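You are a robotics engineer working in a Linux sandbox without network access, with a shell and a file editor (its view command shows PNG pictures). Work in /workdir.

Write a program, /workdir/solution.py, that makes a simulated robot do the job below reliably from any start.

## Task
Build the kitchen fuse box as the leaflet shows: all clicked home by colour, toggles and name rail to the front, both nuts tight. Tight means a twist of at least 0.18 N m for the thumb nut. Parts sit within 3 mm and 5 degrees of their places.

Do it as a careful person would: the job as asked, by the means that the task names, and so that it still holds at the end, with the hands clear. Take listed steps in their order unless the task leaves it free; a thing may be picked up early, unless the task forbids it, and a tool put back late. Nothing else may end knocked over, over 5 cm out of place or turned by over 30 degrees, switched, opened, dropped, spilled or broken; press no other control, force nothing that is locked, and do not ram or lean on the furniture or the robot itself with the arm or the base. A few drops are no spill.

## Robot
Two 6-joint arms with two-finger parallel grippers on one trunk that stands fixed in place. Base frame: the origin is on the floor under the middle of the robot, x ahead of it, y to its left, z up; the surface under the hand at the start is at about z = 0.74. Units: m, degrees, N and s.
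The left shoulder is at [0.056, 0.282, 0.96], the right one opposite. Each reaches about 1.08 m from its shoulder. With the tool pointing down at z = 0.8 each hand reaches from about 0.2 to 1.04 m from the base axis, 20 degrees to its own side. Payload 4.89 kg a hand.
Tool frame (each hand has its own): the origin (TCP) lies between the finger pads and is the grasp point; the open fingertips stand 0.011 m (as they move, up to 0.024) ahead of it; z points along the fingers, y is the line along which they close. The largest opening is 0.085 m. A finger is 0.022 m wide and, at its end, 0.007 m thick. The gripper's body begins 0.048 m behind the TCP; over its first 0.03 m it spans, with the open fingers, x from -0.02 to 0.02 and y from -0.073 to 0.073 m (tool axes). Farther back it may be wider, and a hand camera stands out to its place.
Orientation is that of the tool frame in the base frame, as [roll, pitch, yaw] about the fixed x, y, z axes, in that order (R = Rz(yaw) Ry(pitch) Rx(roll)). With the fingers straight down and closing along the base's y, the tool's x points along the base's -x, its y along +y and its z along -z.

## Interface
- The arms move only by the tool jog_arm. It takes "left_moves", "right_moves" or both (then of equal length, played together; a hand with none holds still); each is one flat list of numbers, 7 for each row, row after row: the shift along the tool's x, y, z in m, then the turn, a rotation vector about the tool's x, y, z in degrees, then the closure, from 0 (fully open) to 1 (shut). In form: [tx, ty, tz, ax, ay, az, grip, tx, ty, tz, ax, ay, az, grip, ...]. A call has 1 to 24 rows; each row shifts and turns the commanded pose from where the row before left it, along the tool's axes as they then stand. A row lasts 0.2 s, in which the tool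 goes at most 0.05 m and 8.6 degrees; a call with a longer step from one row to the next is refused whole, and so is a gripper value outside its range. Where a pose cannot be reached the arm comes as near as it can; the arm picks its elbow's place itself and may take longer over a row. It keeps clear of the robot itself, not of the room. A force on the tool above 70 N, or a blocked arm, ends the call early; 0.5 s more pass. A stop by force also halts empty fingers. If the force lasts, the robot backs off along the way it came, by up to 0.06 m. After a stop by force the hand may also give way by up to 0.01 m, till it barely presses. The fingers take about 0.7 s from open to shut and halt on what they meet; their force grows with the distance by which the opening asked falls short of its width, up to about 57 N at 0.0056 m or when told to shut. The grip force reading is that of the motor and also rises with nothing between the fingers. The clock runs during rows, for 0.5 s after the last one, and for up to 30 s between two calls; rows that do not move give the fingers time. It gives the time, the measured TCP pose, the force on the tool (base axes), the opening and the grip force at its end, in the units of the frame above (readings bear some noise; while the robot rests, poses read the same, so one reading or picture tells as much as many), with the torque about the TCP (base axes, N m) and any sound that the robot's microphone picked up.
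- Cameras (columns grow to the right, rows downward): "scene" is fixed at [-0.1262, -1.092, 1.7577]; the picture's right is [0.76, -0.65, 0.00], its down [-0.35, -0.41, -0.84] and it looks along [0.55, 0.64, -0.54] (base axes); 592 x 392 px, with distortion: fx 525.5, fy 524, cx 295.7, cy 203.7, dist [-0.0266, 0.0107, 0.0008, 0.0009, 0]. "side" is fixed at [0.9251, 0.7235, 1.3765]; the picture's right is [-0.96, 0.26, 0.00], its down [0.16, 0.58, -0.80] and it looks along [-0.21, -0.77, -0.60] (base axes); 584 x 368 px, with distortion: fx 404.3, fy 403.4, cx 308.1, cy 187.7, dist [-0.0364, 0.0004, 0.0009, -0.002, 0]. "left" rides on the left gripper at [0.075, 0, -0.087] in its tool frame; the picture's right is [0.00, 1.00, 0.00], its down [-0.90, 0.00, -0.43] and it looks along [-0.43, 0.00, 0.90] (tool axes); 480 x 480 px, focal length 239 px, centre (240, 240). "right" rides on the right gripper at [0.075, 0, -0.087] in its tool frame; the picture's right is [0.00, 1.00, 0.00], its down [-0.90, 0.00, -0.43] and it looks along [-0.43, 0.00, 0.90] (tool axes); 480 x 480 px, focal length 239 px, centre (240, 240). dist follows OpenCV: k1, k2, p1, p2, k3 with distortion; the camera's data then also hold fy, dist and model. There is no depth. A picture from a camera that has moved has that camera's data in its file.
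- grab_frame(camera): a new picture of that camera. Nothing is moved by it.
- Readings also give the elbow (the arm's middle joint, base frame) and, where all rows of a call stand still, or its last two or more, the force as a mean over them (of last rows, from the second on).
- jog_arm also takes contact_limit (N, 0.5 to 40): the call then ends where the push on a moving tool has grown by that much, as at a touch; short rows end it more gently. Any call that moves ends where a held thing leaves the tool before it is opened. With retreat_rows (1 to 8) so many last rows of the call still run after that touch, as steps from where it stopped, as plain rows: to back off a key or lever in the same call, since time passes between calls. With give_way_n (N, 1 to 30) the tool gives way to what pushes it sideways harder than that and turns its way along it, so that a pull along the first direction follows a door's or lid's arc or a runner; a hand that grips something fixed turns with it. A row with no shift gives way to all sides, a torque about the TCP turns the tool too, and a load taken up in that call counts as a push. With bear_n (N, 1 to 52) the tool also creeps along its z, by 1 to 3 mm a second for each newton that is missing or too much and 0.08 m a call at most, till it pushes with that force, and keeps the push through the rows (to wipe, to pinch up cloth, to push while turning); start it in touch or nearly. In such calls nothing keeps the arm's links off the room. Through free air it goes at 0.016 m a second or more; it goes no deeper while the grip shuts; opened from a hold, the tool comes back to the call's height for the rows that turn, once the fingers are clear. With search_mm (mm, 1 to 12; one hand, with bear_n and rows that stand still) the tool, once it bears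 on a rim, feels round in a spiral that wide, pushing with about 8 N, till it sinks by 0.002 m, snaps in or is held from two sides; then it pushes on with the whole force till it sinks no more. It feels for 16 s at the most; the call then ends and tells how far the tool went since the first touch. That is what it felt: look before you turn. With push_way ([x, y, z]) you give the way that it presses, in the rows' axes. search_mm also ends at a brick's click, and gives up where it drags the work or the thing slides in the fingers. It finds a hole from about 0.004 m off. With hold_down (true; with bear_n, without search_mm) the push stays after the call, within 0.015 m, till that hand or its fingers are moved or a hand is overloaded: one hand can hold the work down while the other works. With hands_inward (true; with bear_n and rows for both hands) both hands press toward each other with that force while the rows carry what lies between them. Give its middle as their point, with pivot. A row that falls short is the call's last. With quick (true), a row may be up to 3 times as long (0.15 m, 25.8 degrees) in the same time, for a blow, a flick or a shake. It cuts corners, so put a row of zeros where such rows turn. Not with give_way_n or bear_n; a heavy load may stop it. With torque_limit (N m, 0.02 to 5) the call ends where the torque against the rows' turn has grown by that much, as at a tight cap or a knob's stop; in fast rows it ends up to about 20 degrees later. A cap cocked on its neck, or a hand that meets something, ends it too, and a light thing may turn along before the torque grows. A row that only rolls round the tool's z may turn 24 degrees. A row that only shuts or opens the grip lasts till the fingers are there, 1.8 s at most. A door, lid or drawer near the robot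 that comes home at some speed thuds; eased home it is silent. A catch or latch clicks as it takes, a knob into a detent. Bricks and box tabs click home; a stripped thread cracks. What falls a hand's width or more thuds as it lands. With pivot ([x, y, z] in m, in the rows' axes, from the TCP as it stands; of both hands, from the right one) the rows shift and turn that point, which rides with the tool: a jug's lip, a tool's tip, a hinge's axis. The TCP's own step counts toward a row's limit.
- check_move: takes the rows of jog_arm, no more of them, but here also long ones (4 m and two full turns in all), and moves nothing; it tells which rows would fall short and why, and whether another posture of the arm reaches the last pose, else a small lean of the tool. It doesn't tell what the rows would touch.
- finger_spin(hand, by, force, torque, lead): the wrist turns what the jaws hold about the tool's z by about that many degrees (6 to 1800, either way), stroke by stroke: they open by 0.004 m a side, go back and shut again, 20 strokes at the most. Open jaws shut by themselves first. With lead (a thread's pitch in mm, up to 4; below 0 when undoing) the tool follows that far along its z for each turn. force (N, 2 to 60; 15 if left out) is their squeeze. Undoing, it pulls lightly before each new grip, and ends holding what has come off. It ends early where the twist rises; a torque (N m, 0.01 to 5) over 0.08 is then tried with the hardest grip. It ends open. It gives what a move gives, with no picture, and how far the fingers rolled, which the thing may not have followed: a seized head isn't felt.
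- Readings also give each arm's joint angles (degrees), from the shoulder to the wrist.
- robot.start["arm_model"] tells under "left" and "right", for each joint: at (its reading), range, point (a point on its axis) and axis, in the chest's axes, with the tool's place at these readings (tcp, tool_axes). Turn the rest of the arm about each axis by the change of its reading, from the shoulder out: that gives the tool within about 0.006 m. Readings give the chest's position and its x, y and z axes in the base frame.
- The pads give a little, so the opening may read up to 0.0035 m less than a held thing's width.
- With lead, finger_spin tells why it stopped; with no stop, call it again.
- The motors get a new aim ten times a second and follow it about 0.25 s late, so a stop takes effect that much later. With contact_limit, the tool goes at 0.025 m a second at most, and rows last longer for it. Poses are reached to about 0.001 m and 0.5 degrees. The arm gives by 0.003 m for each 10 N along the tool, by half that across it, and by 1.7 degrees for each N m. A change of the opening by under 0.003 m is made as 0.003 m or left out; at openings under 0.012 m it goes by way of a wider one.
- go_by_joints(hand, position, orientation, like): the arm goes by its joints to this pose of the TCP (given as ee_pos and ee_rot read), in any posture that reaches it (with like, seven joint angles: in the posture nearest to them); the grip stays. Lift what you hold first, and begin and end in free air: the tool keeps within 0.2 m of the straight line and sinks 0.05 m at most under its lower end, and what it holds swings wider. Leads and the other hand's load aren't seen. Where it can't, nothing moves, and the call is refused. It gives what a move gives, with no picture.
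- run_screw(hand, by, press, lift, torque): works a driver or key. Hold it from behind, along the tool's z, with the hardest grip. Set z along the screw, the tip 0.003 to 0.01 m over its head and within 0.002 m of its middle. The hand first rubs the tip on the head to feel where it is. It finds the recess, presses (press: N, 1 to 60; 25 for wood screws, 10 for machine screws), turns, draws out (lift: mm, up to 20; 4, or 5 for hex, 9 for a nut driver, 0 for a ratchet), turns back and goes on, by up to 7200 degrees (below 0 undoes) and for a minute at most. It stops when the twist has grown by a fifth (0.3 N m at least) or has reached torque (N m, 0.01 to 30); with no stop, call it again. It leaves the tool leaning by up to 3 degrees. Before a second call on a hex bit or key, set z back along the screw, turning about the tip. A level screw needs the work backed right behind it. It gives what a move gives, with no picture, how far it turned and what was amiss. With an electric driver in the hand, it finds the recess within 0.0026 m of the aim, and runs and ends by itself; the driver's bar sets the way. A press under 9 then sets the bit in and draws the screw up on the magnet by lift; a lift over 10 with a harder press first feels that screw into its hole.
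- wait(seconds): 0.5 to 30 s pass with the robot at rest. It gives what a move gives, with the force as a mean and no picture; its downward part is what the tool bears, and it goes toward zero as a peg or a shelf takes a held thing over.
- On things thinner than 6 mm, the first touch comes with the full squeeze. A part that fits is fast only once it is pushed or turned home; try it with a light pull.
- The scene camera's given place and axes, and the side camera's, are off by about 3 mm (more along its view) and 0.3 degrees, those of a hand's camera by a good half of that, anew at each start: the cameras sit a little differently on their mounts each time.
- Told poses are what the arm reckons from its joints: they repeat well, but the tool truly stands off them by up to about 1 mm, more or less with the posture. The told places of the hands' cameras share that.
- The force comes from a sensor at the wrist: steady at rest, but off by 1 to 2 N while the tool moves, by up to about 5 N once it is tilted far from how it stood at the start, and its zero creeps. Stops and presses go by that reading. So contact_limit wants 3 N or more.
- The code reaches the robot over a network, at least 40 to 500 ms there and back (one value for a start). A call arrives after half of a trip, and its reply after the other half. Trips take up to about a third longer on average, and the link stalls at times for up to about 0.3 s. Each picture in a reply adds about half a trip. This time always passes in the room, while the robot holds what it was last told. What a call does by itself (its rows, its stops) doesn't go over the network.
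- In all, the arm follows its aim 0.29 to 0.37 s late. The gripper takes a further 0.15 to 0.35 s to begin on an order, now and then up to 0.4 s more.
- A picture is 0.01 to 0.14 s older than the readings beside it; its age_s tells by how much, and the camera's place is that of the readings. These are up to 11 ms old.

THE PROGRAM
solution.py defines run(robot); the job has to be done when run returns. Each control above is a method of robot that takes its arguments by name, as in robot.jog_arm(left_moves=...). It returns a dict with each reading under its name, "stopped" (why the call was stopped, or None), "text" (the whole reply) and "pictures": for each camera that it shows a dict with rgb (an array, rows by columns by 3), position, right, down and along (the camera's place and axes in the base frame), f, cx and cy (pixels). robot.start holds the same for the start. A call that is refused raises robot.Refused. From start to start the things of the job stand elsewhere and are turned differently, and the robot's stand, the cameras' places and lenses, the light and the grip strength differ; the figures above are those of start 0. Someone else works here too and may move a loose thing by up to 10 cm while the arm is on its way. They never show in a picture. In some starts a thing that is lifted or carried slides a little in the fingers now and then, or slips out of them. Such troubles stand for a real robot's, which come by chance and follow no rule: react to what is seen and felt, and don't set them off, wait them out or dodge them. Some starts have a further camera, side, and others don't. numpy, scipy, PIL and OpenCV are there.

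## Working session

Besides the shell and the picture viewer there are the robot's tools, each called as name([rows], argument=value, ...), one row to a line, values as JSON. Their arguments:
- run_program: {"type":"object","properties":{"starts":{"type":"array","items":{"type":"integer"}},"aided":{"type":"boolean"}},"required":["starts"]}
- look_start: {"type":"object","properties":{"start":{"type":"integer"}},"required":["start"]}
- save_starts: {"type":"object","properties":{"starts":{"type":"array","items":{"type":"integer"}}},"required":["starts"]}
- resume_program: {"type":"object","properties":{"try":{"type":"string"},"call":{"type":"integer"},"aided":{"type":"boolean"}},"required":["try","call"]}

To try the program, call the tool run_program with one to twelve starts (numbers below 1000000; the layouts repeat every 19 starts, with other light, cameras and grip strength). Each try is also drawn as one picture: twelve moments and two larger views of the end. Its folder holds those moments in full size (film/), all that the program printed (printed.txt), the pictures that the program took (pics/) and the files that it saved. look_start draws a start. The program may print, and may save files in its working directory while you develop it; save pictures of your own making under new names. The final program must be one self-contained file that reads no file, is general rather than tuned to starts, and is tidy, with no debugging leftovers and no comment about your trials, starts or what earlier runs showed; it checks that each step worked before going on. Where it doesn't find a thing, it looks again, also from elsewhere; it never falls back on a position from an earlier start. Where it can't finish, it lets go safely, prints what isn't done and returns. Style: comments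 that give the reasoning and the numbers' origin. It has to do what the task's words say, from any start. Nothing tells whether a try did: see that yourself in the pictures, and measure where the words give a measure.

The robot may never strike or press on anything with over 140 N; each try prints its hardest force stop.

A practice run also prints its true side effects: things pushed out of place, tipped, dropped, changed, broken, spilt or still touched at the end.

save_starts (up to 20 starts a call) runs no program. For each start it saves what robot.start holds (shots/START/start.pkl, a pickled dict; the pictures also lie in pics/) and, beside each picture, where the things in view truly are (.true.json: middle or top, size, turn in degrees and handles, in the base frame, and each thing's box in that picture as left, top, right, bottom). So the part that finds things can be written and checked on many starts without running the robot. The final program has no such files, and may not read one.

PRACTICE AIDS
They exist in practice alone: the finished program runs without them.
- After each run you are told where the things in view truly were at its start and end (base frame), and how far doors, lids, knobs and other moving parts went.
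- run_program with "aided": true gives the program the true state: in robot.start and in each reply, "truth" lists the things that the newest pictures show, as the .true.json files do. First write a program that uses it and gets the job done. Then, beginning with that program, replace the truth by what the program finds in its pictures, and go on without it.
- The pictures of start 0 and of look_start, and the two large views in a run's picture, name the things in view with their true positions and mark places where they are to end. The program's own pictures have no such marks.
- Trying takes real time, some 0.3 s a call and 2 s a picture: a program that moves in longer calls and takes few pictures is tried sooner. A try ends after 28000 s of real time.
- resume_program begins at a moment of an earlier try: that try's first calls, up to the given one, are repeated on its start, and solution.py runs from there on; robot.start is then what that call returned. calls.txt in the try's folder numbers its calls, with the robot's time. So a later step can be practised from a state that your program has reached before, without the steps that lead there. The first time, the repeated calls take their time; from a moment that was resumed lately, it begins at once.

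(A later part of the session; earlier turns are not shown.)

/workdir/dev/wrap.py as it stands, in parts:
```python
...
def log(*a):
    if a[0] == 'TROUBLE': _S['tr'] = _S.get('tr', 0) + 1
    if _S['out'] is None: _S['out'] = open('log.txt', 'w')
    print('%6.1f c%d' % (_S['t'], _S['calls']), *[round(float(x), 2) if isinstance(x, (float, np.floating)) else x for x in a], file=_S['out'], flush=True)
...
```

run_program(starts=[57,59,63,66,56,51], aided=true)

```text
start 57: the program ran to its end; ended at 600 s after 351 calls; force stops 0; side effects: none; picture: runs/009_start57/film.png
truly, at the start (base frame, m): fuse box cover middle [0.845, 0.277, 0.787], turned -90.0 degrees; earth leakage switch middle [0.646, -0.197, 0.769], turned -78.0 degrees; hob breaker middle [0.835, -0.33, 0.787], turned -90.0 degrees; appliance breaker middle [0.705, -0.27, 0.787], turned -90.0 degrees; appliance breaker middle [0.835, -0.19, 0.787], turned -90.0 degrees; socket breaker middle [0.705, -0.375, 0.787], turned -90.0 degrees; socket breaker middle [0.835, -0.26, 0.787], turned -90.0 degrees; light breaker middle [0.705, -0.322, 0.787], turned -90.0 degrees; neutral bar middle [0.918, -0.033, 0.758], turned -159.0 degrees; earth bar middle [0.895, 0.026, 0.758], turned 158.0 degrees; comb busbar middle [0.676, 0.315, 0.774], turned -90.0 degrees; thumb nut middle [0.655, 0.19, 0.758], turned -90.0 degrees; thumb nut middle [0.716, 0.209, 0.758], turned 97.0 degrees
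truly, at the end (base frame, m): fuse box cover middle [0.754, 0.001, 0.814], turned -90.0 degrees; earth leakage switch middle [0.755, 0.054, 0.814], turned -90.0 degrees; hob breaker middle [0.755, 0.027, 0.814], turned -90.0 degrees; appliance breaker middle [0.755, -0.009, 0.814], turned -89.0 degrees; appliance breaker middle [0.755, 0.009, 0.814], turned -90.0 degrees; socket breaker middle [0.755, -0.045, 0.814], turned -90.0 degrees; socket breaker middle [0.755, -0.027, 0.814], turned -90.0 degrees; light breaker middle [0.755, -0.063, 0.814], turned -89.0 degrees; neutral bar middle [0.814, 0.045, 0.788], turned -90.0 degrees; earth bar middle [0.814, -0.045, 0.788], turned 90.0 degrees; comb busbar middle [0.714, -0.001, 0.824], turned -90.0 degrees; thumb nut middle [0.655, 0.19, 0.758], turned -90.0 degrees; thumb nut middle [0.716, 0.209, 0.758], turned 97.0 degrees; fuse box base middle [0.755, 0.0, 0.8], turned -90.0 degrees; wiring board middle [0.785, 0.0, 0.756], turned -90.0 degrees; fuse box leaflet middle [1.099, 0.024, 0.873], turned -90.0 degrees
truly, parts that move: hinge adjusting screw turns from 0 (shut) to 360 (open) degrees: 0 at the start, 0 to 0 on the way, 0 at the end
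Trying again: the left hand was stopped on its way: out of reach
Trying again: the earth bar is not as it was seen
Trying again: the earth bar is not as it was seen
Trying again: the busbar is not as it was seen
Trying again: the cover is not as it was seen
Trying again: the cover does not sit right
Trying again: the fingers have missed the cover
Trying again: the cover does not sit right
                                              ^^^^^^^^^^^^^^^^^^^^^^^^^^^^^^
SystemError: dev limit

start 59: the program ran to its end; ended at 660 s after 299 calls; force stops 0; side effects: none; picture: runs/009_start59/film.png
truly, at the start (base frame, m): fuse box cover middle [0.745, 0.227, 0.787], turned -90.0 degrees; earth leakage switch middle [0.605, -0.25, 0.787], turned -90.0 degrees; hob breaker middle [0.735, -0.38, 0.787], turned -90.0 degrees; appliance breaker middle [0.605, -0.32, 0.787], turned -90.0 degrees; appliance breaker middle [0.735, -0.24, 0.787], turned -90.0 degrees; socket breaker middle [0.605, -0.425, 0.787], turned -90.0 degrees; socket breaker middle [0.735, -0.31, 0.787], turned -90.0 degrees; light breaker middle [0.605, -0.372, 0.787], turned -90.0 degrees; neutral bar middle [0.81, -0.11, 0.762], turned -96.0 degrees; earth bar middle [0.798, 0.071, 0.758], turned -13.0 degrees; comb busbar middle [0.576, 0.265, 0.774], turned -90.0 degrees; thumb nut middle [0.555, 0.14, 0.758], turned -90.0 degrees; thumb nut middle [0.615, 0.14, 0.758], turned -90.0 degrees; fuse box base middle [0.655, -0.05, 0.8], turned -90.0 degrees; wiring board middle [0.685, -0.05, 0.756], turned -90.0 degrees
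truly, at the end (base frame, m): fuse box cover middle [0.657, -0.049, 0.814], turned -90.0 degrees; earth leakage switch middle [0.656, 0.004, 0.814], turned -90.0 degrees; hob breaker middle [0.656, -0.023, 0.814], turned -90.0 degrees; appliance breaker middle [0.656, -0.059, 0.814], turned -90.0 degrees; appliance breaker middle [0.656, -0.041, 0.814], turned -90.0 degrees; socket breaker middle [0.656, -0.095, 0.814], turned -90.0 degrees; socket breaker middle [0.656, -0.077, 0.814], turned -90.0 degrees; light breaker middle [0.656, -0.113, 0.814], turned -90.0 degrees; neutral bar middle [0.715, -0.005, 0.788], turned -90.0 degrees; earth bar middle [0.715, -0.095, 0.788], turned -90.0 degrees; comb busbar middle [0.615, -0.05, 0.824], turned -90.0 degrees; thumb nut middle [0.555, 0.14, 0.758], turned -90.0 degrees; thumb nut middle [0.615, 0.14, 0.758], turned -90.0 degrees; fuse box base middle [0.656, -0.05, 0.8], turned -90.0 degrees; wiring board middle [0.685, -0.05, 0.756], turned -90.0 degrees
Trying again: the cover does not sit right
Trying again: the cover is not as it was seen
Not done: no hand can get at the cover. Still to fit: cover, thumb nut, thumb nut.

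start 63: the program ran to its end; ended at 687 s after 373 calls; force stops 0; side effects: fb cover is still touched; picture: runs/009_start63/film.png
truly, at the start (base frame, m): fuse box cover middle [0.745, 0.227, 0.787], turned -90.0 degrees; earth leakage switch middle [0.521, -0.296, 0.769], turned 168.0 degrees; hob breaker middle [0.735, -0.38, 0.787], turned -90.0 degrees; appliance breaker middle [0.605, -0.32, 0.787], turned -90.0 degrees; appliance breaker middle [0.735, -0.24, 0.787], turned -90.0 degrees; socket breaker middle [0.605, -0.425, 0.787], turned -90.0 degrees; socket breaker middle [0.735, -0.31, 0.787], turned -90.0 degrees; light breaker middle [0.605, -0.372, 0.787], turned -90.0 degrees; neutral bar middle [0.786, -0.121, 0.758], turned 94.0 degrees; earth bar middle [0.51, -0.048, 0.757], turned 53.0 degrees; comb busbar middle [0.576, 0.265, 0.774], turned -90.0 degrees; thumb nut middle [0.555, 0.14, 0.758], turned -90.0 degrees; thumb nut middle [0.607, 0.133, 0.758], turned -143.0 degrees; fuse box base middle [0.655, -0.05, 0.8], turned -90.0 degrees; wiring board middle [0.685, -0.05, 0.756], turned -90.0 degrees; fuse box leaflet middle [0.979, -0.038, 0.873], turned -87.0 degrees
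truly, at the end (base frame, m): fuse box cover middle [0.657, -0.051, 0.814], turned -90.0 degrees; earth leakage switch middle [0.656, 0.004, 0.814], turned -90.0 degrees; hob breaker middle [0.656, -0.023, 0.814], turned -90.0 degrees; appliance breaker middle [0.656, -0.059, 0.814], turned -90.0 degrees; appliance breaker middle [0.656, -0.041, 0.814], turned -90.0 degrees; socket breaker middle [0.656, -0.095, 0.814], turned -90.0 degrees; socket breaker middle [0.656, -0.077, 0.814], turned -90.0 degrees; light breaker middle [0.656, -0.113, 0.814], turned -90.0 degrees; neutral bar middle [0.715, -0.005, 0.788], turned 90.0 degrees; earth bar middle [0.715, -0.095, 0.788], turned -90.0 degrees; comb busbar middle [0.615, -0.05, 0.824], turned -90.0 degrees; thumb nut middle [0.555, 0.14, 0.758], turned -90.0 degrees; thumb nut middle [0.607, 0.133, 0.758], turned -143.0 degrees; fuse box base middle [0.656, -0.05, 0.8], turned -90.0 degrees; wiring board middle [0.685, -0.05, 0.756], turned -90.0 degrees; fuse box leaflet middle [0.979, -0.038, 0.873], turned -87.0 degrees
Trying again: the fingers have missed the earth bar
Trying again: the earth bar is not as it was seen
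Trying again: the cover does not sit right
Trying again: the fingers have missed the cover
Trying again: the cover does not sit right
Trying again: the fingers have missed the cover
Trying again: the cover does not sit right
Trying again: the fingers have missed the cover
                                              ^^^^^^^^^^^^^^^^^^^^^^^^^^^^^^
SystemError: dev limit

start 66: the program ran to its end; ended at 805 s after 363 calls; force stops 0; side effects: none; picture: runs/009_start66/film.png
truly, at the start (base frame, m): fuse box cover middle [0.945, 0.177, 0.787], turned -90.0 degrees; earth leakage switch middle [0.747, -0.269, 0.769], turned 84.0 degrees; hob breaker middle [0.935, -0.43, 0.787], turned -90.0 degrees; appliance breaker middle [0.805, -0.37, 0.787], turned -90.0 degrees; appliance breaker middle [0.935, -0.29, 0.787], turned -90.0 degrees; socket breaker middle [0.805, -0.475, 0.787], turned -90.0 degrees; socket breaker middle [0.935, -0.36, 0.787], turned -90.0 degrees; light breaker middle [0.805, -0.422, 0.787], turned -90.0 degrees; neutral bar middle [0.989, -0.259, 0.758], turned -2.0 degrees; earth bar middle [1.044, -0.067, 0.758], turned 118.0 degrees; comb busbar middle [0.776, 0.215, 0.774], turned -90.0 degrees; thumb nut middle [0.755, 0.09, 0.758], turned -90.0 degrees; thumb nut middle [0.815, 0.09, 0.758], turned -90.0 degrees; fuse box base middle [0.855, -0.1, 0.8], turned -90.0 degrees; wiring board middle [0.885, -0.1, 0.756], turned -90.0 degrees
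truly, at the end (base frame, m): fuse box cover middle [0.945, 0.177, 0.787], turned -90.0 degrees; earth leakage switch middle [0.856, -0.046, 0.814], turned -90.0 degrees; hob breaker middle [0.856, -0.073, 0.814], turned -89.0 degrees; appliance breaker middle [0.856, -0.109, 0.814], turned -90.0 degrees; appliance breaker middle [0.856, -0.091, 0.814], turned -90.0 degrees; socket breaker middle [0.856, -0.127, 0.814], turned -90.0 degrees; socket breaker middle [0.856, -0.145, 0.814], turned -90.0 degrees; light breaker middle [0.856, -0.163, 0.814], turned -90.0 degrees; neutral bar middle [0.915, -0.055, 0.788], turned -90.0 degrees; earth bar middle [0.915, -0.145, 0.788], turned 90.0 degrees; comb busbar middle [0.815, -0.1, 0.824], turned -90.0 degrees; thumb nut middle [0.755, 0.09, 0.758], turned -90.0 degrees; thumb nut middle [0.815, 0.09, 0.758], turned -90.0 degrees; fuse box base middle [0.856, -0.1, 0.8], turned -90.0 degrees; wiring board middle [0.885, -0.1, 0.756], turned -90.0 degrees; fuse box leaflet middle [1.187, -0.094, 0.873], turned -92.0 degrees
Trying again: the neutral bar has left the fingers
Trying again: the neutral bar is not as it was seen
Trying again: the neutral bar has left the fingers
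Trying again: the neutral bar is not as it was seen
Trying again: the earth bar is not as it was seen
Trying again: the earth leakage switch is not as it was seen
Trying again: the grey breaker has left the fingers
eps.max()) + 1
            ~~~^^^^^^^^^^^^^^^^^^^^^
ValueError: cannot convert float NaN to integer

start 56: the program ran to its end; ended at 602 s after 267 calls; force stops 0; side effects: fb socket0 on the floor; picture: runs/009_start56/film.png
truly, at the start (base frame, m): fuse box cover middle [0.945, 0.227, 0.787], turned -90.0 degrees; earth leakage switch middle [0.818, -0.25, 0.769], turned 176.0 degrees; hob breaker middle [0.935, -0.38, 0.787], turned -90.0 degrees; appliance breaker middle [0.805, -0.32, 0.787], turned -90.0 degrees; appliance breaker middle [0.935, -0.24, 0.787], turned -90.0 degrees; socket breaker middle [0.805, -0.425, 0.787], turned -90.0 degrees; socket breaker middle [0.935, -0.31, 0.787], turned -90.0 degrees; light breaker middle [0.805, -0.372, 0.787], turned -90.0 degrees; neutral bar middle [1.017, -0.064, 0.758], turned -172.0 degrees; earth bar middle [1.037, 0.027, 0.758], turned -82.0 degrees; comb busbar middle [0.776, 0.265, 0.774], turned -90.0 degrees; thumb nut middle [0.755, 0.14, 0.758], turned -90.0 degrees; thumb nut middle [0.829, 0.139, 0.758], turned 36.0 degrees
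truly, at the end (base frame, m): fuse box cover middle [0.635, 0.098, 0.776], turned -90.0 degrees; earth leakage switch middle [0.855, 0.004, 0.814], turned -89.0 degrees; hob breaker middle [0.855, -0.023, 0.814], turned -90.0 degrees; appliance breaker middle [0.803, -0.364, 0.77], turned -90.0 degrees; appliance breaker middle [0.855, -0.041, 0.814], turned -90.0 degrees; socket breaker middle [0.878, -0.554, 0.009], turned -10.0 degrees; socket breaker middle [0.935, -0.31, 0.787], turned -90.0 degrees; light breaker middle [0.805, -0.416, 0.76], turned -71.0 degrees; neutral bar middle [0.914, -0.005, 0.788], turned -90.0 degrees; earth bar middle [0.914, -0.095, 0.788], turned 90.0 degrees; comb busbar middle [0.776, 0.265, 0.774], turned -90.0 degrees; thumb nut middle [0.755, 0.14, 0.758], turned -90.0 degrees; thumb nut middle [0.829, 0.139, 0.758], turned 36.0 degrees; fuse box base middle [0.855, -0.05, 0.8], turned -90.0 degrees; wiring board middle [0.885, -0.05, 0.756], turned -90.0 degrees
Trying again: the neutral bar is not as it was seen
Trying again: the earth leakage switch has left the fingers
Trying again: the blue breaker has left the fingers
Trying again: the blue breaker has left the fingers
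Trying again: the blue breaker is not as it was seen
Trying again: the blue breaker is not as it was seen
Trying again: the blue breaker is not as it was seen
Trying again: the blue breaker is not as it was seen
                                              ^^^^^^^^^^^^^^^^^^^^^^^^^^^^^^
SystemError: dev limit

start 51: the program ran to its end; ended at 571 s after 357 calls; force stops 0; side effects: none; picture: runs/009_start51/film.png
truly, at the start (base frame, m): fuse box cover middle [0.895, 0.277, 0.787], turned -90.0 degrees; earth leakage switch middle [0.755, -0.2, 0.787], turned -90.0 degrees; hob breaker middle [0.885, -0.33, 0.787], turned -90.0 degrees; appliance breaker middle [0.755, -0.27, 0.787], turned -90.0 degrees; appliance breaker middle [0.885, -0.19, 0.787], turned -90.0 degrees; socket breaker middle [0.755, -0.375, 0.787], turned -90.0 degrees; socket breaker middle [0.885, -0.26, 0.787], turned -90.0 degrees; light breaker middle [0.755, -0.322, 0.787], turned -90.0 degrees; neutral bar middle [0.957, -0.032, 0.758], turned 19.0 degrees; earth bar middle [0.952, 0.091, 0.758], turned 87.0 degrees; comb busbar middle [0.726, 0.315, 0.774], turned -90.0 degrees; thumb nut middle [0.705, 0.19, 0.758], turned -90.0 degrees; thumb nut middle [0.765, 0.174, 0.758], turned -74.0 degrees; fuse box base middle [0.805, 0.0, 0.8], turned -90.0 degrees; wiring board middle [0.835, 0.0, 0.756], turned -90.0 degrees
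truly, at the end (base frame, m): fuse box cover middle [0.895, 0.277, 0.787], turned -90.0 degrees; earth leakage switch middle [0.806, 0.053, 0.814], turned -90.0 degrees; hob breaker middle [0.806, 0.026, 0.814], turned -90.0 degrees; appliance breaker middle [0.806, -0.01, 0.814], turned -90.0 degrees; appliance breaker middle [0.806, 0.008, 0.814], turned -90.0 degrees; socket breaker middle [0.806, -0.046, 0.814], turned -90.0 degrees; socket breaker middle [0.806, -0.028, 0.814], turned -90.0 degrees; light breaker middle [0.806, -0.064, 0.814], turned -90.0 degrees; neutral bar middle [0.865, 0.045, 0.788], turned 90.0 degrees; earth bar middle [0.865, -0.045, 0.788], turned 90.0 degrees; comb busbar middle [0.716, 0.317, 0.764], turned -90.0 degrees; thumb nut middle [0.705, 0.19, 0.758], turned -90.0 degrees; thumb nut middle [0.765, 0.174, 0.758], turned -74.0 degrees; fuse box base middle [0.806, -0.001, 0.8], turned -90.0 degrees; wiring board middle [0.835, 0.0, 0.756], turned -90.0 degrees
Trying again: the left hand was stopped on its way: out of reach
Trying again: the left hand was stopped on its way: out of reach
Trying again: the busbar does not go into its place
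Trying again: the busbar is not as it was seen
Trying again: the busbar is not as it was seen
Trying again: the busbar is not as it was seen
Trying again: the fingers have missed the busbar
Trying again: the fingers have missed the busbar
                                              ^^^^^^^^^^^^^^^^^^^^^^^^^^^^^^
SystemError: dev limit
```

```bash
cd /workdir; cat > dev/lg.sh <<'E'
#!/bin/bash
# lg.sh run [from-t] [to-t] [grep -v pattern]
sed '/Traceback/,$d' /workdir/runs/$1/log.txt | awk -v a=${2:-0} -v b=${3:-9999} '$1>=a && $1<=b' | grep -Ev "${4:-XXXX}" | sed -E 's/ +/ /g; s/\[ /[/g; s/ \]/]/g; s/^ //; s/\.[0-9] c[0-9]+//; s/-0\.([] ])/0\1/g; s/([0-9])\.([] ])/\1\2/g; s/(\.[0-9])[0-9]([] ][^a-z0-9]|\])/\1\2/g; s/stopped in row//; s/; the commanded pose is now the measured one//' | cut -c1-170
E
chmod +x dev/lg.sh; dev/lg.sh 009_start57 0 9999 ' at |press|eased| off |  box 0|pic [0-9]+ (left|right)$|shut|found.*breaker' | grep -Ev 'held|true-est' | head -150
```

```text
3 STEP neutral bar
5 find_box 0.80 1.0 [756.5 -0.86 750.7]
8 found earth leakage switch 0.8 [196.9 -109.63 17.5] up [1 0 0]
8 found earth bar 0.7 [-25.9 139.63 7.0] up [0 1 0]
8 found neutral bar 0.7 [33.26 162.87 7] up [0 1 0]
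13 found cover 0.8 [-277.26 89.7 36.4] up [0 0 1]
24 found thumb nut 0.8 [-208.9 -39.92 7.0] up [0 0 1]
24 found busbar 0.7 [-315.1 -79.63 23.2] up [0 0.13 0.9]
24 found thumb nut 0.7 [-189.8 -101.26 7.0] up [0 0 1]
24 plan neutral bar left put (0, 0) cost 113 tests 2/133 room 1.6 2.0 zone 1 lean 40 50 w 70.0 85.0 80 tip [0 1.65 10.3]
28 review neutral bar 0.52 1.0 [0.6 -1.28 0.2] [0 0.0 -0.1]
44 put [-0.28 0.7 -1.4] [-0.3 -0.9 1]
47 plan neutral bar left seat (0, 0) cost 22 tests 96/3228 room 6.0 4.6 zone 0 lean 0 0 w 14.0 30 24 tip [0 0 10.5]
51 review neutral bar 0.64 1.0 [1.5 -0.99 0.0] [0 0 -0.0]
70 contact [-0.5 0.31 6.1] [0.26 0.22 0.7]
83 STEP earth bar
83 plan earth bar left put (0, 0) cost 114 tests 82/13561 room 4.1 4.1 zone 2 lean 10 10 w 22.0 38 32 tip [-0.1 -0.99 11]
88 review earth bar 0.83 1.0 [0.28 0.02 0.0] [-0.0 -0.0 -0.6]
101 put [0.17 0.1 -0.9] [0.4 0.1 0.9]
104 plan earth bar left put (0, 0) cost 99 tests 2/256 room 1.6 2.0 zone 1 lean 40 50 w 70.0 85.0 80 tip [0 1.65 10.3]
109 review earth bar 0.68 1.0 [1.3 -0.32 0] [0 0 -0.2]
125 put [1.06 0.28 27.2] [-0.4 1.3 -0.1]
128 plan earth bar left seat (0, 0) cost 22 tests 94/3228 room 6.0 4.6 zone 0 lean 0 0 w 14.0 30 24 tip [0 0 10.5]
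129 TROUBLE the left hand was stopped on its way: out of reach
131 plan earth bar left seat (0, 0) cost 23 tests 51/3228 room 6.0 4.6 zone 0 lean 0 0 w 14.0 30 24 tip [0 0 10.5]
136 review earth bar 0.00 1.0 [-2.03 0.38 0] [0 0 -0.6]
136 found earth bar 0.5 [-18.3 -192.6 -1.8] up [-0.04 0.9 -0.1]
136 TROUBLE the earth bar is not as it was seen
137 plan earth bar left put (0, 0) cost 91 tests 54/35055 room 6.0 4.6 zone 1 lean 3 10 w 70.0 85.0 80 tip [0 -0.54 9.0]
141 review earth bar 0.69 1.0 [1.32 1.7 -3.5] [6.2 -5.67 0.6]
141 TROUBLE the earth bar is not as it was seen
142 plan earth bar left put (0, 0) cost 111 tests 3/153 room 1.5 2.0 zone 1 lean 40 50 w 70.0 85.0 80 tip [0 1.65 10.3]
145 review earth bar 0.69 1.0 [0.3 -0.68 0.1] [0 0 -0.1]
160 put [-0.41 1.39 0.1] [-0.7 1.2 0.6]
162 plan earth bar left seat (0, 0) cost 25 tests 16/3228 room 6.0 3.1 zone 0 lean 0 0 w 14.0 30 24 tip [0 0 9]
167 review earth bar 0.62 1.0 [0.0 -0.75 0.0] [0.02 0.01 0.0]
186 contact [-0.63 0.39 5.9] [0.1 -0.5 1.8]
200 STEP earth leakage switch
200 plan earth leakage switch right put (0, 0) cost 122 tests 145/14663 room 4.6 1.9 zone 0 lean 40 50 w 45.0 61 55 tip [13.19 0 47.8]
213 review earth leakage switch 0.82 1.0 [-0.4 -0.49 0.0] [-0.07 0.02 0.0]
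229 put [0.4 -0.41 1.1] [-2.4 0.2 -1.2]
231 plan earth leakage switch right seat (0, 0) cost 17 tests 2/2240 room 6.0 6.0 zone 0 lean 0 0 w 45.0 61 55 tip [0 0 46.5]
235 review earth leakage switch 0.60 1.0 [0.0 -0.8 0.1] [-0.03 0.05 0.1]
259 contact [-0.51 0.2 1.2] [-0.3 -0.04 1.7]
267 STEP yellow breaker
267 plan yellow breaker right seat (0, 0) cost 24 tests 29/816 room 5.4 3.0 zone 0 lean 0 0 w 45.0 61 55 tip [4 0 51]
272 review yellow breaker 0.75 1.0 [-0.64 1.2 0.1] [0.02 0 -0.0]
294 contact [-0.77 0.46 1.5] [0.5 0.12 2.0]
301 STEP blue breaker
301 plan blue breaker right seat (0, 0) cost 20 tests 54/930 room 6.0 6.0 zone 0 lean 0 0 w 45.0 61 55 tip [8 0 46.5]
305 review blue breaker 0.78 1.0 [-0.97 0.97 0.0] [0.0 -0.0 -0.0]
326 contact [0.2 -0.11 1.8] [0.13 0.59 1.6]
332 STEP blue breaker
332 plan blue breaker right seat (0, 0) cost 22 tests 54/1142 room 6.0 6.0 zone 0 lean 0 0 w 45.0 61 55 tip [8 0 46.5]
336 review grey breaker 0.67 1.0 [-0.57 1.1 0.0] [0.08 0.0 -0.0]
336 review blue breaker 0.68 1.0 [-0.47 0.71 0.0] [0.01 0.03 0.0]
357 contact [0.04 0.32 2.0] [0.26 0.89 1.9]
363 STEP grey breaker
363 plan grey breaker right seat (0, 0) cost 20 tests 54/842 room 6.0 6.0 zone 0 lean 0 0 w 45.0 61 55 tip [8 0 46.5]
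367 review grey breaker 0.81 1.0 [-0.71 0.7 0.1] [0.02 0 -0.0]
389 contact [-0.53 0.67 2.5] [-1.35 2.3 -0.0]
395 STEP grey breaker
395 plan grey breaker right seat (0, 0) cost 40 tests 77/842 room 3.0 3.0 zone 0 lean 0 0 w 45.0 61 55 tip [4 0 57]
402 review grey breaker 0.71 1.0 [0.2 -1.82 0.0] [-0.0 -0.01 0.0]
425 contact [-0.3 -0.15 1.3] [0.34 0.3 1.3]
431 STEP red breaker
431 plan red breaker right seat (0, 0) cost 21 tests 46/994 room 6.0 6.0 zone 0 lean 0 0 w 45.0 61 55 tip [8 0 46.5]
434 review red breaker 0.71 1.0 [-0.5 -0.77 0.1] [0 0.0 -0.0]
456 contact [-0.89 0.55 1.5] [-0.29 0.34 1.9]
462 STEP busbar
462 plan busbar right seat (0, 0) cost 44 tests 6/272 room 6.0 6.0 zone 0 lean 7 0 w 7.0 23 17 tip [21 -9.5 15]
466 review busbar 0.86 0.9 [-2.0 -1.1 -0.1] [0.08 7.46 0.1]
466 TROUBLE the busbar is not as it was seen
468 plan busbar left seat (0, 0) cost 56 tests 16/292 room 6.0 6.0 zone 0 lean 0 0 w 7.0 23 17 tip [0 -9.5 15]
480 review busbar 0.85 0.9 [0.6 1.24 0.0] [0 -0.01 0.0]
480 review thumb nut 0.35 1.0 [0.65 0.3 -0.0] [0.0 -0.02 0]
501 contact [-1.2 -0.2 -1.2] [0.0 -0.09 1.8]
507 STEP cover
507 plan cover left seat (0, 0) cost 22 tests 4/436 room 6.0 3.8 zone 0 lean 0 0 w 16.0 32 21 tip [0 -44 64]
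511 review cover 0.15 0.9 [-4.5 -0.8 -0.0] [0 0.04 1.1]
511 found cover 0.9 [-298.68 67.91 36.4] up [0 0 1]
511 TROUBLE the cover is not as it was seen
513 plan cover left seat (0, 0) cost 22 tests 2/442 room 6.0 3.8 zone 0 lean 0 0 w 16.0 32 21 tip [0 -44 64]
514 review cover 0.86 0.9 [0.0 -0.13 0.0] [0 0.01 0]
537 contact [-0.85 0.23 13.7] [0.0 -0.1 -0.2]
549 cover 0.2 [1.4 -0.98 7.7] [-0.0 -0.01 0.2]
549 TROUBLE the cover does not sit right
552 plan cover left seat (0, 0) cost 25 tests 6/872 room 6.0 3.8 zone 0 lean 0 0 w 16.0 32 21 tip [0 -44 64]
553 review cover 0.44 0.9 [0.43 2.07 0.0] [-0.0 -0.02 0.0]
559 TROUBLE the fingers have missed the cover
562 plan cover left seat (0, 0) cost 21 tests 2/872 room 4.8 3.3 zone 0 lean 0 0 w 16.0 32 21 tip [0 -44 62.5]
564 review cover 0.43 0.9 [1.3 -0.3 -0.0] [0 -0.0 -0.4]
587 contact [-0.3 -0.27 8.0] [-0.1 0.09 0.3]
598 cover 0.3 [6.4 -1.29 7.7] [0.0 -0.03 0.2]
598 TROUBLE the cover does not sit right
```

```bash
cd /workdir; dev/lg.sh 009_start57 116 132; echo; dev/lg.sh 009_start57 480 560; echo; dev/lg.sh 009_start57 270 301; sed -n '/Traceback/,$p' runs/009_start66/log.txt | grep -E "line [0-9]+" | tail -7; ls runs/009_start57 runs/009_start57/film; head -c 600 runs/009_start57/calls.txt
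```

```text
121 pic 20 left true-est [2.43 1.44 1.3] tilt 0
121 held 0.37 other 0.69 moved [0.77 0.03 0.7] [2.5 -0.0 -0.3] [0.17 15.6 -0.0]
125 put [1.06 0.28 27.2] [-0.4 1.3 -0.1]
128 plan earth bar left seat (0, 0) cost 22 tests 94/3228 room 6.0 4.6 zone 0 lean 0 0 w 14.0 30 24 tip [0 0 10.5]
129 TROUBLE the left hand was stopped on its way: out of reach
131 plan earth bar left seat (0, 0) cost 23 tests 51/3228 room 6.0 4.6 zone 0 lean 0 0 w 14.0 30 24 tip [0 0 10.5]

480 pic 70 left
480 review busbar 0.85 0.9 [0.6 1.24 0.0] [0 -0.01 0.0]
480 review thumb nut 0.35 1.0 [0.65 0.3 -0.0] [0.0 -0.02 0]
484 at [-0.94 0.66 0.8]
485 shut 6.7 [-0.74 0.07 0.5]
485 pic 71 left true-est [-1.4 0.7 -0.1] tilt 0
491 pic 72 left true-est [-1.15 1.58 0.5] tilt 1
491 box 0.69 0.7 [-0.3 -0.64 0.4] [-0.1 -0.09 0.1]
491 held 0.71 other 0.84 moved [-0.04 0.01 0.1] [-1.4 -0.11 1.2] [-0.0 -0.4 -0.0]
494 pic 73 left true-est [-1.89 0.7 -0.3] tilt 0
494 box 0.67 0.7 [-0.1 -0.81 0.9] [-0.1 -0.02 0.2]
494 held 0.57 other 0.72 moved [0.48 0.0 -0.0] [-2 0.03 2.5] [0.0 -1.34 0.1]
497 off [0.9 -0.05 15.5]
498 off [-0.42 0.55 15.1]
501 contact [-1.2 -0.2 -1.2] [0.0 -0.09 1.8]
503 press 14 [-1.62 3.31 11.3] [0.6 -0.2 -1.3] 
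504 press 26 [-3.52 3.61 24.5] [0.2 0.1 -2.5] heard: snap
505 eased [-1.42 2.21 2.3] [0.3 0.1 -2.4]
507 pic 74 left
507 STEP cover
507 plan cover left seat (0, 0) cost 22 tests 4/436 room 6.0 3.8 zone 0 lean 0 0 w 16.0 32 21 tip [0 -44 64]
511 pic 75 left
511 review cover 0.15 0.9 [-4.5 -0.8 -0.0] [0 0.04 1.1]
511 found cover 0.9 [-298.68 67.91 36.4] up [0 0 1]
511 TROUBLE the cover is not as it was seen
513 plan cover left seat (0, 0) cost 22 tests 2/442 room 6.0 3.8 zone 0 lean 0 0 w 16.0 32 21 tip [0 -44 64]
514 pic 76 left
514 review cover 0.86 0.9 [0.0 -0.13 0.0] [0 0.01 0]
518 at [-0.47 0.73 1.2]
520 shut 16.1 [-0.69 0.33 0.6]
520 pic 77 left true-est [-1.19 1.28 1.4] tilt 0
525 pic 78 left true-est [-1.15 1.13 0.5] tilt 1
525 box 0.49 0.3 [-0.2 -0.34 0.0] [-0.0 -0.06 0.1]
525 held 0.81 other 0.82 moved [-0.68 0.44 0.9] [-0.91 0.56 0.9] [-0.4 -0.0 -0.0]
530 pic 79 left true-est [-0.87 0.8 -0.0] tilt 0
530 box 0.38 0.2 [-0.6 -0.36 0.2] [-0.0 -0.03 0.2]
530 held 0.83 other 0.83 moved [-0.03 0.18 0.2] [-0.02 0.16 0.2] [-0.13 0.0 -0.0]
534 off [-1.1 -1.42 22.1]
535 off [-0.59 0.83 22.9]
537 contact [-0.85 0.23 13.7] [0.0 -0.1 -0.2]
543 STOP  2 (left hand): it sank and bears again, or is held from two sides
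543 searched [0.4 -2.3 -0.1]  2 (left hand): it sank and bears again, or is held from two sides
544 press 6 [0.0 -0.11 0.3] [0.3 -0.1 0.1] 
545 press 12 [-1.95 1.49 11.1] [0.6 -0.2 -0.1] 
546 eased [-0.1 -0.11 2.2] [0.6 -0.2 -0.1]
549 pic 80 left
549 pic 81 left
549 box 0.52 0.2 [-0.3 -0.24 0.3] [0.01 0.02 0.4]
549 cover 0.2 [1.4 -0.98 7.7] [-0.0 -0.01 0.2]
549 TROUBLE the cover does not sit right
552 plan cover left seat (0, 0) cost 25 tests 6/872 room 6.0 3.8 zone 0 lean 0 0 w 16.0 32 21 tip [0 -44 64]
553 pic 82 left
553 review cover 0.44 0.9 [0.43 2.07 0.0] [-0.0 -0.02 0.0]
558 at [0.03 0.23 0.1]
559 shut 0.0 [-0.79 0.16 1.8]
559 TROUBLE the fingers have missed the cover

272 pic 39 right
272 review yellow breaker 0.75 1.0 [-0.64 1.2 0.1] [0.02 0 -0.0]
275 at [-0.2 -0.01 0.1]
277 shut 44.9 [-0.2 -0.57 0.3]
277 pic 40 right true-est [-1.0 -0.0 -0.2] tilt 0
283 pic 41 right true-est [-1.7 -0.1 -0.3] tilt 0
283 box 0.79 0.8 [-0.6 -1.56 0.4] [-0.02 0.02 0.0]
283 held 0.62 other 0.63 moved [-0.9 -0.1 -0.6] [-1.0 -0.1 -0.9] [0.2 -0.21 0.0]
288 pic 42 right true-est [-0.5 -0.3 -0.1] tilt 0
288 box 0.71 0.7 [-0.5 -1.9 0.7] [0 0 0.1]
288 held 0.70 other 0.70 moved [-0.1 -0.1 -0.1] [-0.1 -0.1 -0.2] [0.1 -0.22 0.0]
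290 off [-0.9 -0.09 22.3]
291 off [-0.24 0.17 23.4]
294 contact [-0.77 0.46 1.5] [0.5 0.12 2.0]
296 press 14 [-1.8 0.42 12.4] [0.5 -0.5 -0.1] 
297 press 26 [-1.6 0.22 23.0] [0.1 0 -1] heard: snap
298 eased [2.1 3.72 1.4] [0.1 0 -0.9]
  File "solution.py", line 1466, in pick
  File "solution.py", line 1358, in use
  File "solution.py", line 1354, in park
  File "solution.py", line 1351, in travel
  File "solution.py", line 570, in travel
  File "solution.py", line 487, in route
  File "solution.py", line 455, in by_joints
runs/009_start57:
calls.txt
film
film.png
log.txt
notes.pkl
pics
printed.txt
solution.py

runs/009_start57/film:
00_0s.png
01_29s.png
02_59s.png
03_83s.png
04_109s.png
05_138s.png
06_195s.png
07_247s.png
08_309s.png
09_387s.png
10_507s.png
11_600s.png
1 3.0 s jog_arm
2 5.4 s jog_arm
3 5.6 s grab_frame
4 8.6 s jog_arm
5 8.8 s grab_frame
6 13.7 s jog_arm
7 13.9 s grab_frame
8 19.8 s jog_arm
9 24.4 s jog_arm
10 24.5 s grab_frame
11 28.6 s jog_arm
12 28.7 s grab_frame
13 32.2 s jog_arm
14 34.4 s jog_arm
15 34.6 s grab_frame
16 36.0 s jog_arm
17 41.7 s jog_arm
18 41.8 s grab_frame
19 44.5 s jog_arm
20 45.8 s jog_arm
21 47.0 s jog_arm
22 51.8 s jog_arm
23 52.0 s grab_frame
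24 53.1 s jog_arm
25 55.6 s jog_arm
26 57.6 s jog_arm
27 57.8 s grab_frame
28 59.2 s jog_arm
29 63.2 s jog_arm
30 63.4 s grab_frame
31 65.2 s jog_arm
32 65.4 s grab_frame
33 66
```

```bash
cd /workdir; dev/lg.sh 009_start56 0 9999 ' at |press|eased| off |  box 0|pic [0-9]+ (left|right)$|shut|review (thumb|.*0\.[5-9])' | sed -E 's/cost.*zone/z/; s/moved//'| awk '$1>25' | cut -c1-125 | head -120
```

```text
33 found earth bar 0.6 [-78.33 180.7 7.0] up [0 1 0]
49 found busbar 0.8 [-317.3 -79.42 23.1] up [0 0 1]
49 plan neutral bar right put (0, 0) z 2 lean 30 30 w 22.0 38 32 tip [-8.45 1.37 11]
63 pic 12 right true-est [0.2 -0.3 -0.0] tilt 90
70 pic 13 right true-est [0.1 -0.35 0.0] tilt 90
70 held 0.58 other 0.62  [-0.6 -0.1 -0.0] [-1.3 -0.07 1.1] [0.1 -0.3 -0.0]
73 put [1.17 0.06 0.2] [0.5 -0.4 0.4]
76 plan neutral bar right put (0, 0) z 1 lean 40 50 w 70.0 85.0 80 tip [0 1.65 10.3]
88 pic 15 right true-est [0.33 0.06 0.8] tilt 90
96 pic 16 right true-est [0.8 -0.19 0.6] tilt 1
96 held 0.59 other 0.72  [0.2 -0.03 0.1] [1.5 -0.0 -0.2] [0.12 8.4 -0.0]
101 put [0.73 0.25 10.5] [0 3.5 1]
104 plan neutral bar right seat (0, 0) z 0 lean 20 20 w 14.0 30 24 tip [3.95 0 9.8]
109 found neutral bar 0.4 [-18.1 -223.8 -3.7] up [0 1 0]
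109 TROUBLE the neutral bar is not as it was seen
112 plan neutral bar right put (0, 0) z 1 lean 60 30 w 70.0 85.0 80 tip [0 4.61 8.9]
123 pic 19 right true-est [0.6 -0.22 1.4] tilt 90
130 pic 20 right true-est [0.69 0.15 0.6] tilt 0
130 held 0.30 other 0.57  [0.3 -0.07 0.5] [-2 -0.06 1.2] [0.1 -9.4 -0.0]
135 put [-0.33 0.19 1.5] [-0.7 1.1 1.2]
138 plan neutral bar right seat (0, 0) z 0 lean 20 20 w 14.0 30 24 tip [-4.47 0 8.4]
149 pic 22 right true-est [0.85 0.28 0.2] tilt 0
155 pic 23 right true-est [1.04 0.06 0.2] tilt 0
155 held 0.49 other 0.50  [-0.0 -0.1 0.2] [6.1 -0.03 7.2] [-0.17 18.6 -0.0]
158 pic 24 right true-est [0.75 0.1 -0.3] tilt 1
158 held 0.46 other 0.48  [-0.08 0.01 0.0] [-1.16 0.02 1.3] [0.0 -0.42 0.0]
161 contact [0.0 -0.13 1.7] [-0.5 -0.52 1.6]
168 STEP earth bar
168 plan earth bar left put (0, 0) z 0 lean 0 0 w 16.0 32 26 tip [0 -44 64]
194 pic 27 left true-est [0.64 1.5 1.4] tilt 0
201 pic 28 left true-est [0.25 1.81 0.8] tilt 0
201 held 0.83 other 0.83  [0.0 -0.39 0.4] [-0.0 -0.33 0.6] [0.2 -0.2 0.0]
204 put [1.6 -0.2 -0.3] [-0.1 -0.1 -1.9]
207 plan earth bar left put (20, 0) z 2 lean 50 50 w 22.0 38 32 tip [-17.85 4.53 11]
220 pic 30 left true-est [0.06 2.02 0.8] tilt 90
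229 pic 31 left true-est [-0.0 -0.51 2.3] tilt 91
229 held 0.74 other 0.78  [-0.17 0.0 -0.0] [3.53 0.03 2.7] [0.05 8.6 0.0]
232 put [2.13 0.44 0.8] [1.1 -0.6 -0.1]
235 plan earth bar left put (0, 0) z 1 lean 30 60 w 70.0 85.0 80 tip [0 0.65 14]
250 pic 33 left true-est [2.1 -0.7 -0.5] tilt 90
262 pic 34 left true-est [1.32 1.3 -0.1] tilt 0
262 held 0.54 other 0.55  [0.67 0.05 0.1] [1 0.0 -0.3] [-0.19 0.42 0.0]
265 put [1.4 -0.0 -1.4] [0.7 -0.7 1]
268 plan earth bar right seat (0, 0) z 0 lean 10 10 w 14.0 30 24 tip [-21.45 0 9.7]
287 pic 36 right true-est [0.52 0.33 0.1] tilt 0
293 pic 37 right true-est [0.56 0.11 0.2] tilt 0
293 held 0.55 other 0.55  [-0.17 0.0 -0.0] [-0.9 0.02 0.6] [0.0 -0.5 -0.2]
296 pic 38 right true-est [1.5 -0.08 0.5] tilt 0
296 held 0.52 other 0.53  [-0.02 0.07 0.0] [-0.45 0.1 0.4] [-0.1 -0.11 0.0]
302 contact [-0.13 0.72 6.0] [0.6 -0.05 1.0]
307 STOP  2 (right hand): it sank and bears again, or is held from two sides
307 searched [0.1 -0.0 -0.0]  2 (right hand): it sank and bears again, or is held from two sides
311 STEP earth leakage switch
311 plan earth leakage switch right seat (0, 0) z 0 lean 60 30 w 45.0 61 55 tip [12.26 0 48.2]
325 pic 41 right true-est [1.0 -0.6 -2.5] tilt 90
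329 STOP  5 (right hand): the held thing left the tool
329 HEARD ['heard: thud']
329 TROUBLE the earth leakage switch has left the fingers
333 found earth leakage switch 0.6 [198.1 -25.27 17.5] up [1 0 0]
333 plan earth leakage switch right seat (0, 0) z 0 lean 60 30 w 45.0 54 55 tip [12.26 0 48.2]
345 pic 44 right true-est [0.7 -0.5 -1.8] tilt 90
354 pic 45 right true-est [0.64 0.0 -1.8] tilt 0
354 held 0.66 other 0.69  [0.47 0.0 -0.4] [0.3 -0.1 -1.3] [0 0.1 -0.0]
360 pic 46 right true-est [0.26 0.2 -1.6] tilt 2
360 held 0.70 other 0.72  [-0.34 0.0 -0.5] [-0.5 -0.1 -1.3] [0.2 -1.2 -0.0]
367 contact [-0.41 0.4 0.6] [0.0 -0.55 3.0]
375 STEP yellow breaker
375 plan yellow breaker right seat (0, 0) z 0 lean 0 0 w 45.0 61 55 tip [8 0 46.5]
385 pic 49 right true-est [-0.17 0.18 0.3] tilt 0
391 pic 50 right true-est [-0.06 0.0 -0.4] tilt 0
391 held 0.49 other 0.49  [-0.4 -0.2 -0.4] [-0.5 -0.2 -0.4] [0.19 0 -0.2]
397 pic 51 right true-est [-0.18 0.09 0.2] tilt 0
397 held 0.42 other 0.49  [0.37 0.09 0.0] [1.17 0.16 0.3] [-0.21 1.3 0.0]
404 contact [0.19 0.07 1.6] [-0.0 -0.1 1.8]
413 STEP blue breaker
413 plan blue breaker right seat (0, 0) z 0 lean 0 0 w 45.0 61 55 tip [8 0 46.5]
423 pic 54 right true-est [-0.0 -0.31 0.2] tilt 0
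429 pic 55 right true-est [-0.37 0.6 0.0] tilt 1
429 held 0.52 other 0.57  [-0.39 0.0 -0.3] [-0.3 0.0 -0.4] [-0.13 0.2 -0.1]
434 pic 56 right true-est [-0.2 -0.47 0.3] tilt 0
434 held 0.41 other 0.49  [0.27 0.1 0.0] [1.1 0.37 0.4] [-0.48 1.34 0.0]
442 contact [0.2 -0.1 1.7] [0.47 0.19 1.1]
448 STEP blue breaker
448 plan blue breaker right seat (0, 0) z 0 lean 0 0 w 45.0 61 55 tip [8 0 46.5]
459 pic 59 right true-est [-0.37 0.42 0.2] tilt 0
461 STOP  3 (right hand): the held thing left the tool
461 TROUBLE the blue breaker has left the fingers
466 found blue breaker 0.5 [270.7 -52.29 36.0] up [0 0 1]
466 plan blue breaker right seat (0, 0) z 0 lean 0 0 w 45.0 61 55 tip [4 0 48]
476 pic 62 right true-est [-0.34 0.27 0.4] tilt 0
479 STOP  3 (right hand): the held thing left the tool
479 TROUBLE the blue breaker has left the fingers
480 HEARD ['heard: thud, thud']
542 found thumb nut 0.6 [-193.3 -100.39 6.9] up [0 0 1]
554 found blue breaker 0.5 [-161.3 -287.1 83.7] up [0 -0.2 -0.9]
554 plan blue breaker right put (0, 0) z 2 lean 38 40 w 17.0 33 27 tip [0 9.83 35.4]
564 review blue breaker 0.43 1.0 [1.25 2.72 3.9] [-6.04 36.3 -176.0]
564 TROUBLE the blue breaker is not as it was seen
566 plan blue breaker right put (0, 0) z 2 lean 29 50 w 17.0 33 27 tip [0 -2.96 42.8]
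570 TROUBLE the blue breaker is not as it was seen
575 found blue breaker 0.6 [-126.2 -283.98 84.2] up [0 -0.2 -0.9]
575 plan blue breaker right put (0, 0) z 1 lean 38 40 w 17.0 33 27 tip [0 -5.21 27.4]
585 TROUBLE the blue breaker is not as it was seen
591 found blue breaker 0.8 [-167.6 -288.06 83.7] up [0 0.2 -0.9]
591 plan blue breaker right put (0, 0) z 2 lean 38 40 w 17.0 33 27 tip [0 -4.83 39.1]
601 TROUBLE the blue breaker is not as it was seen
```

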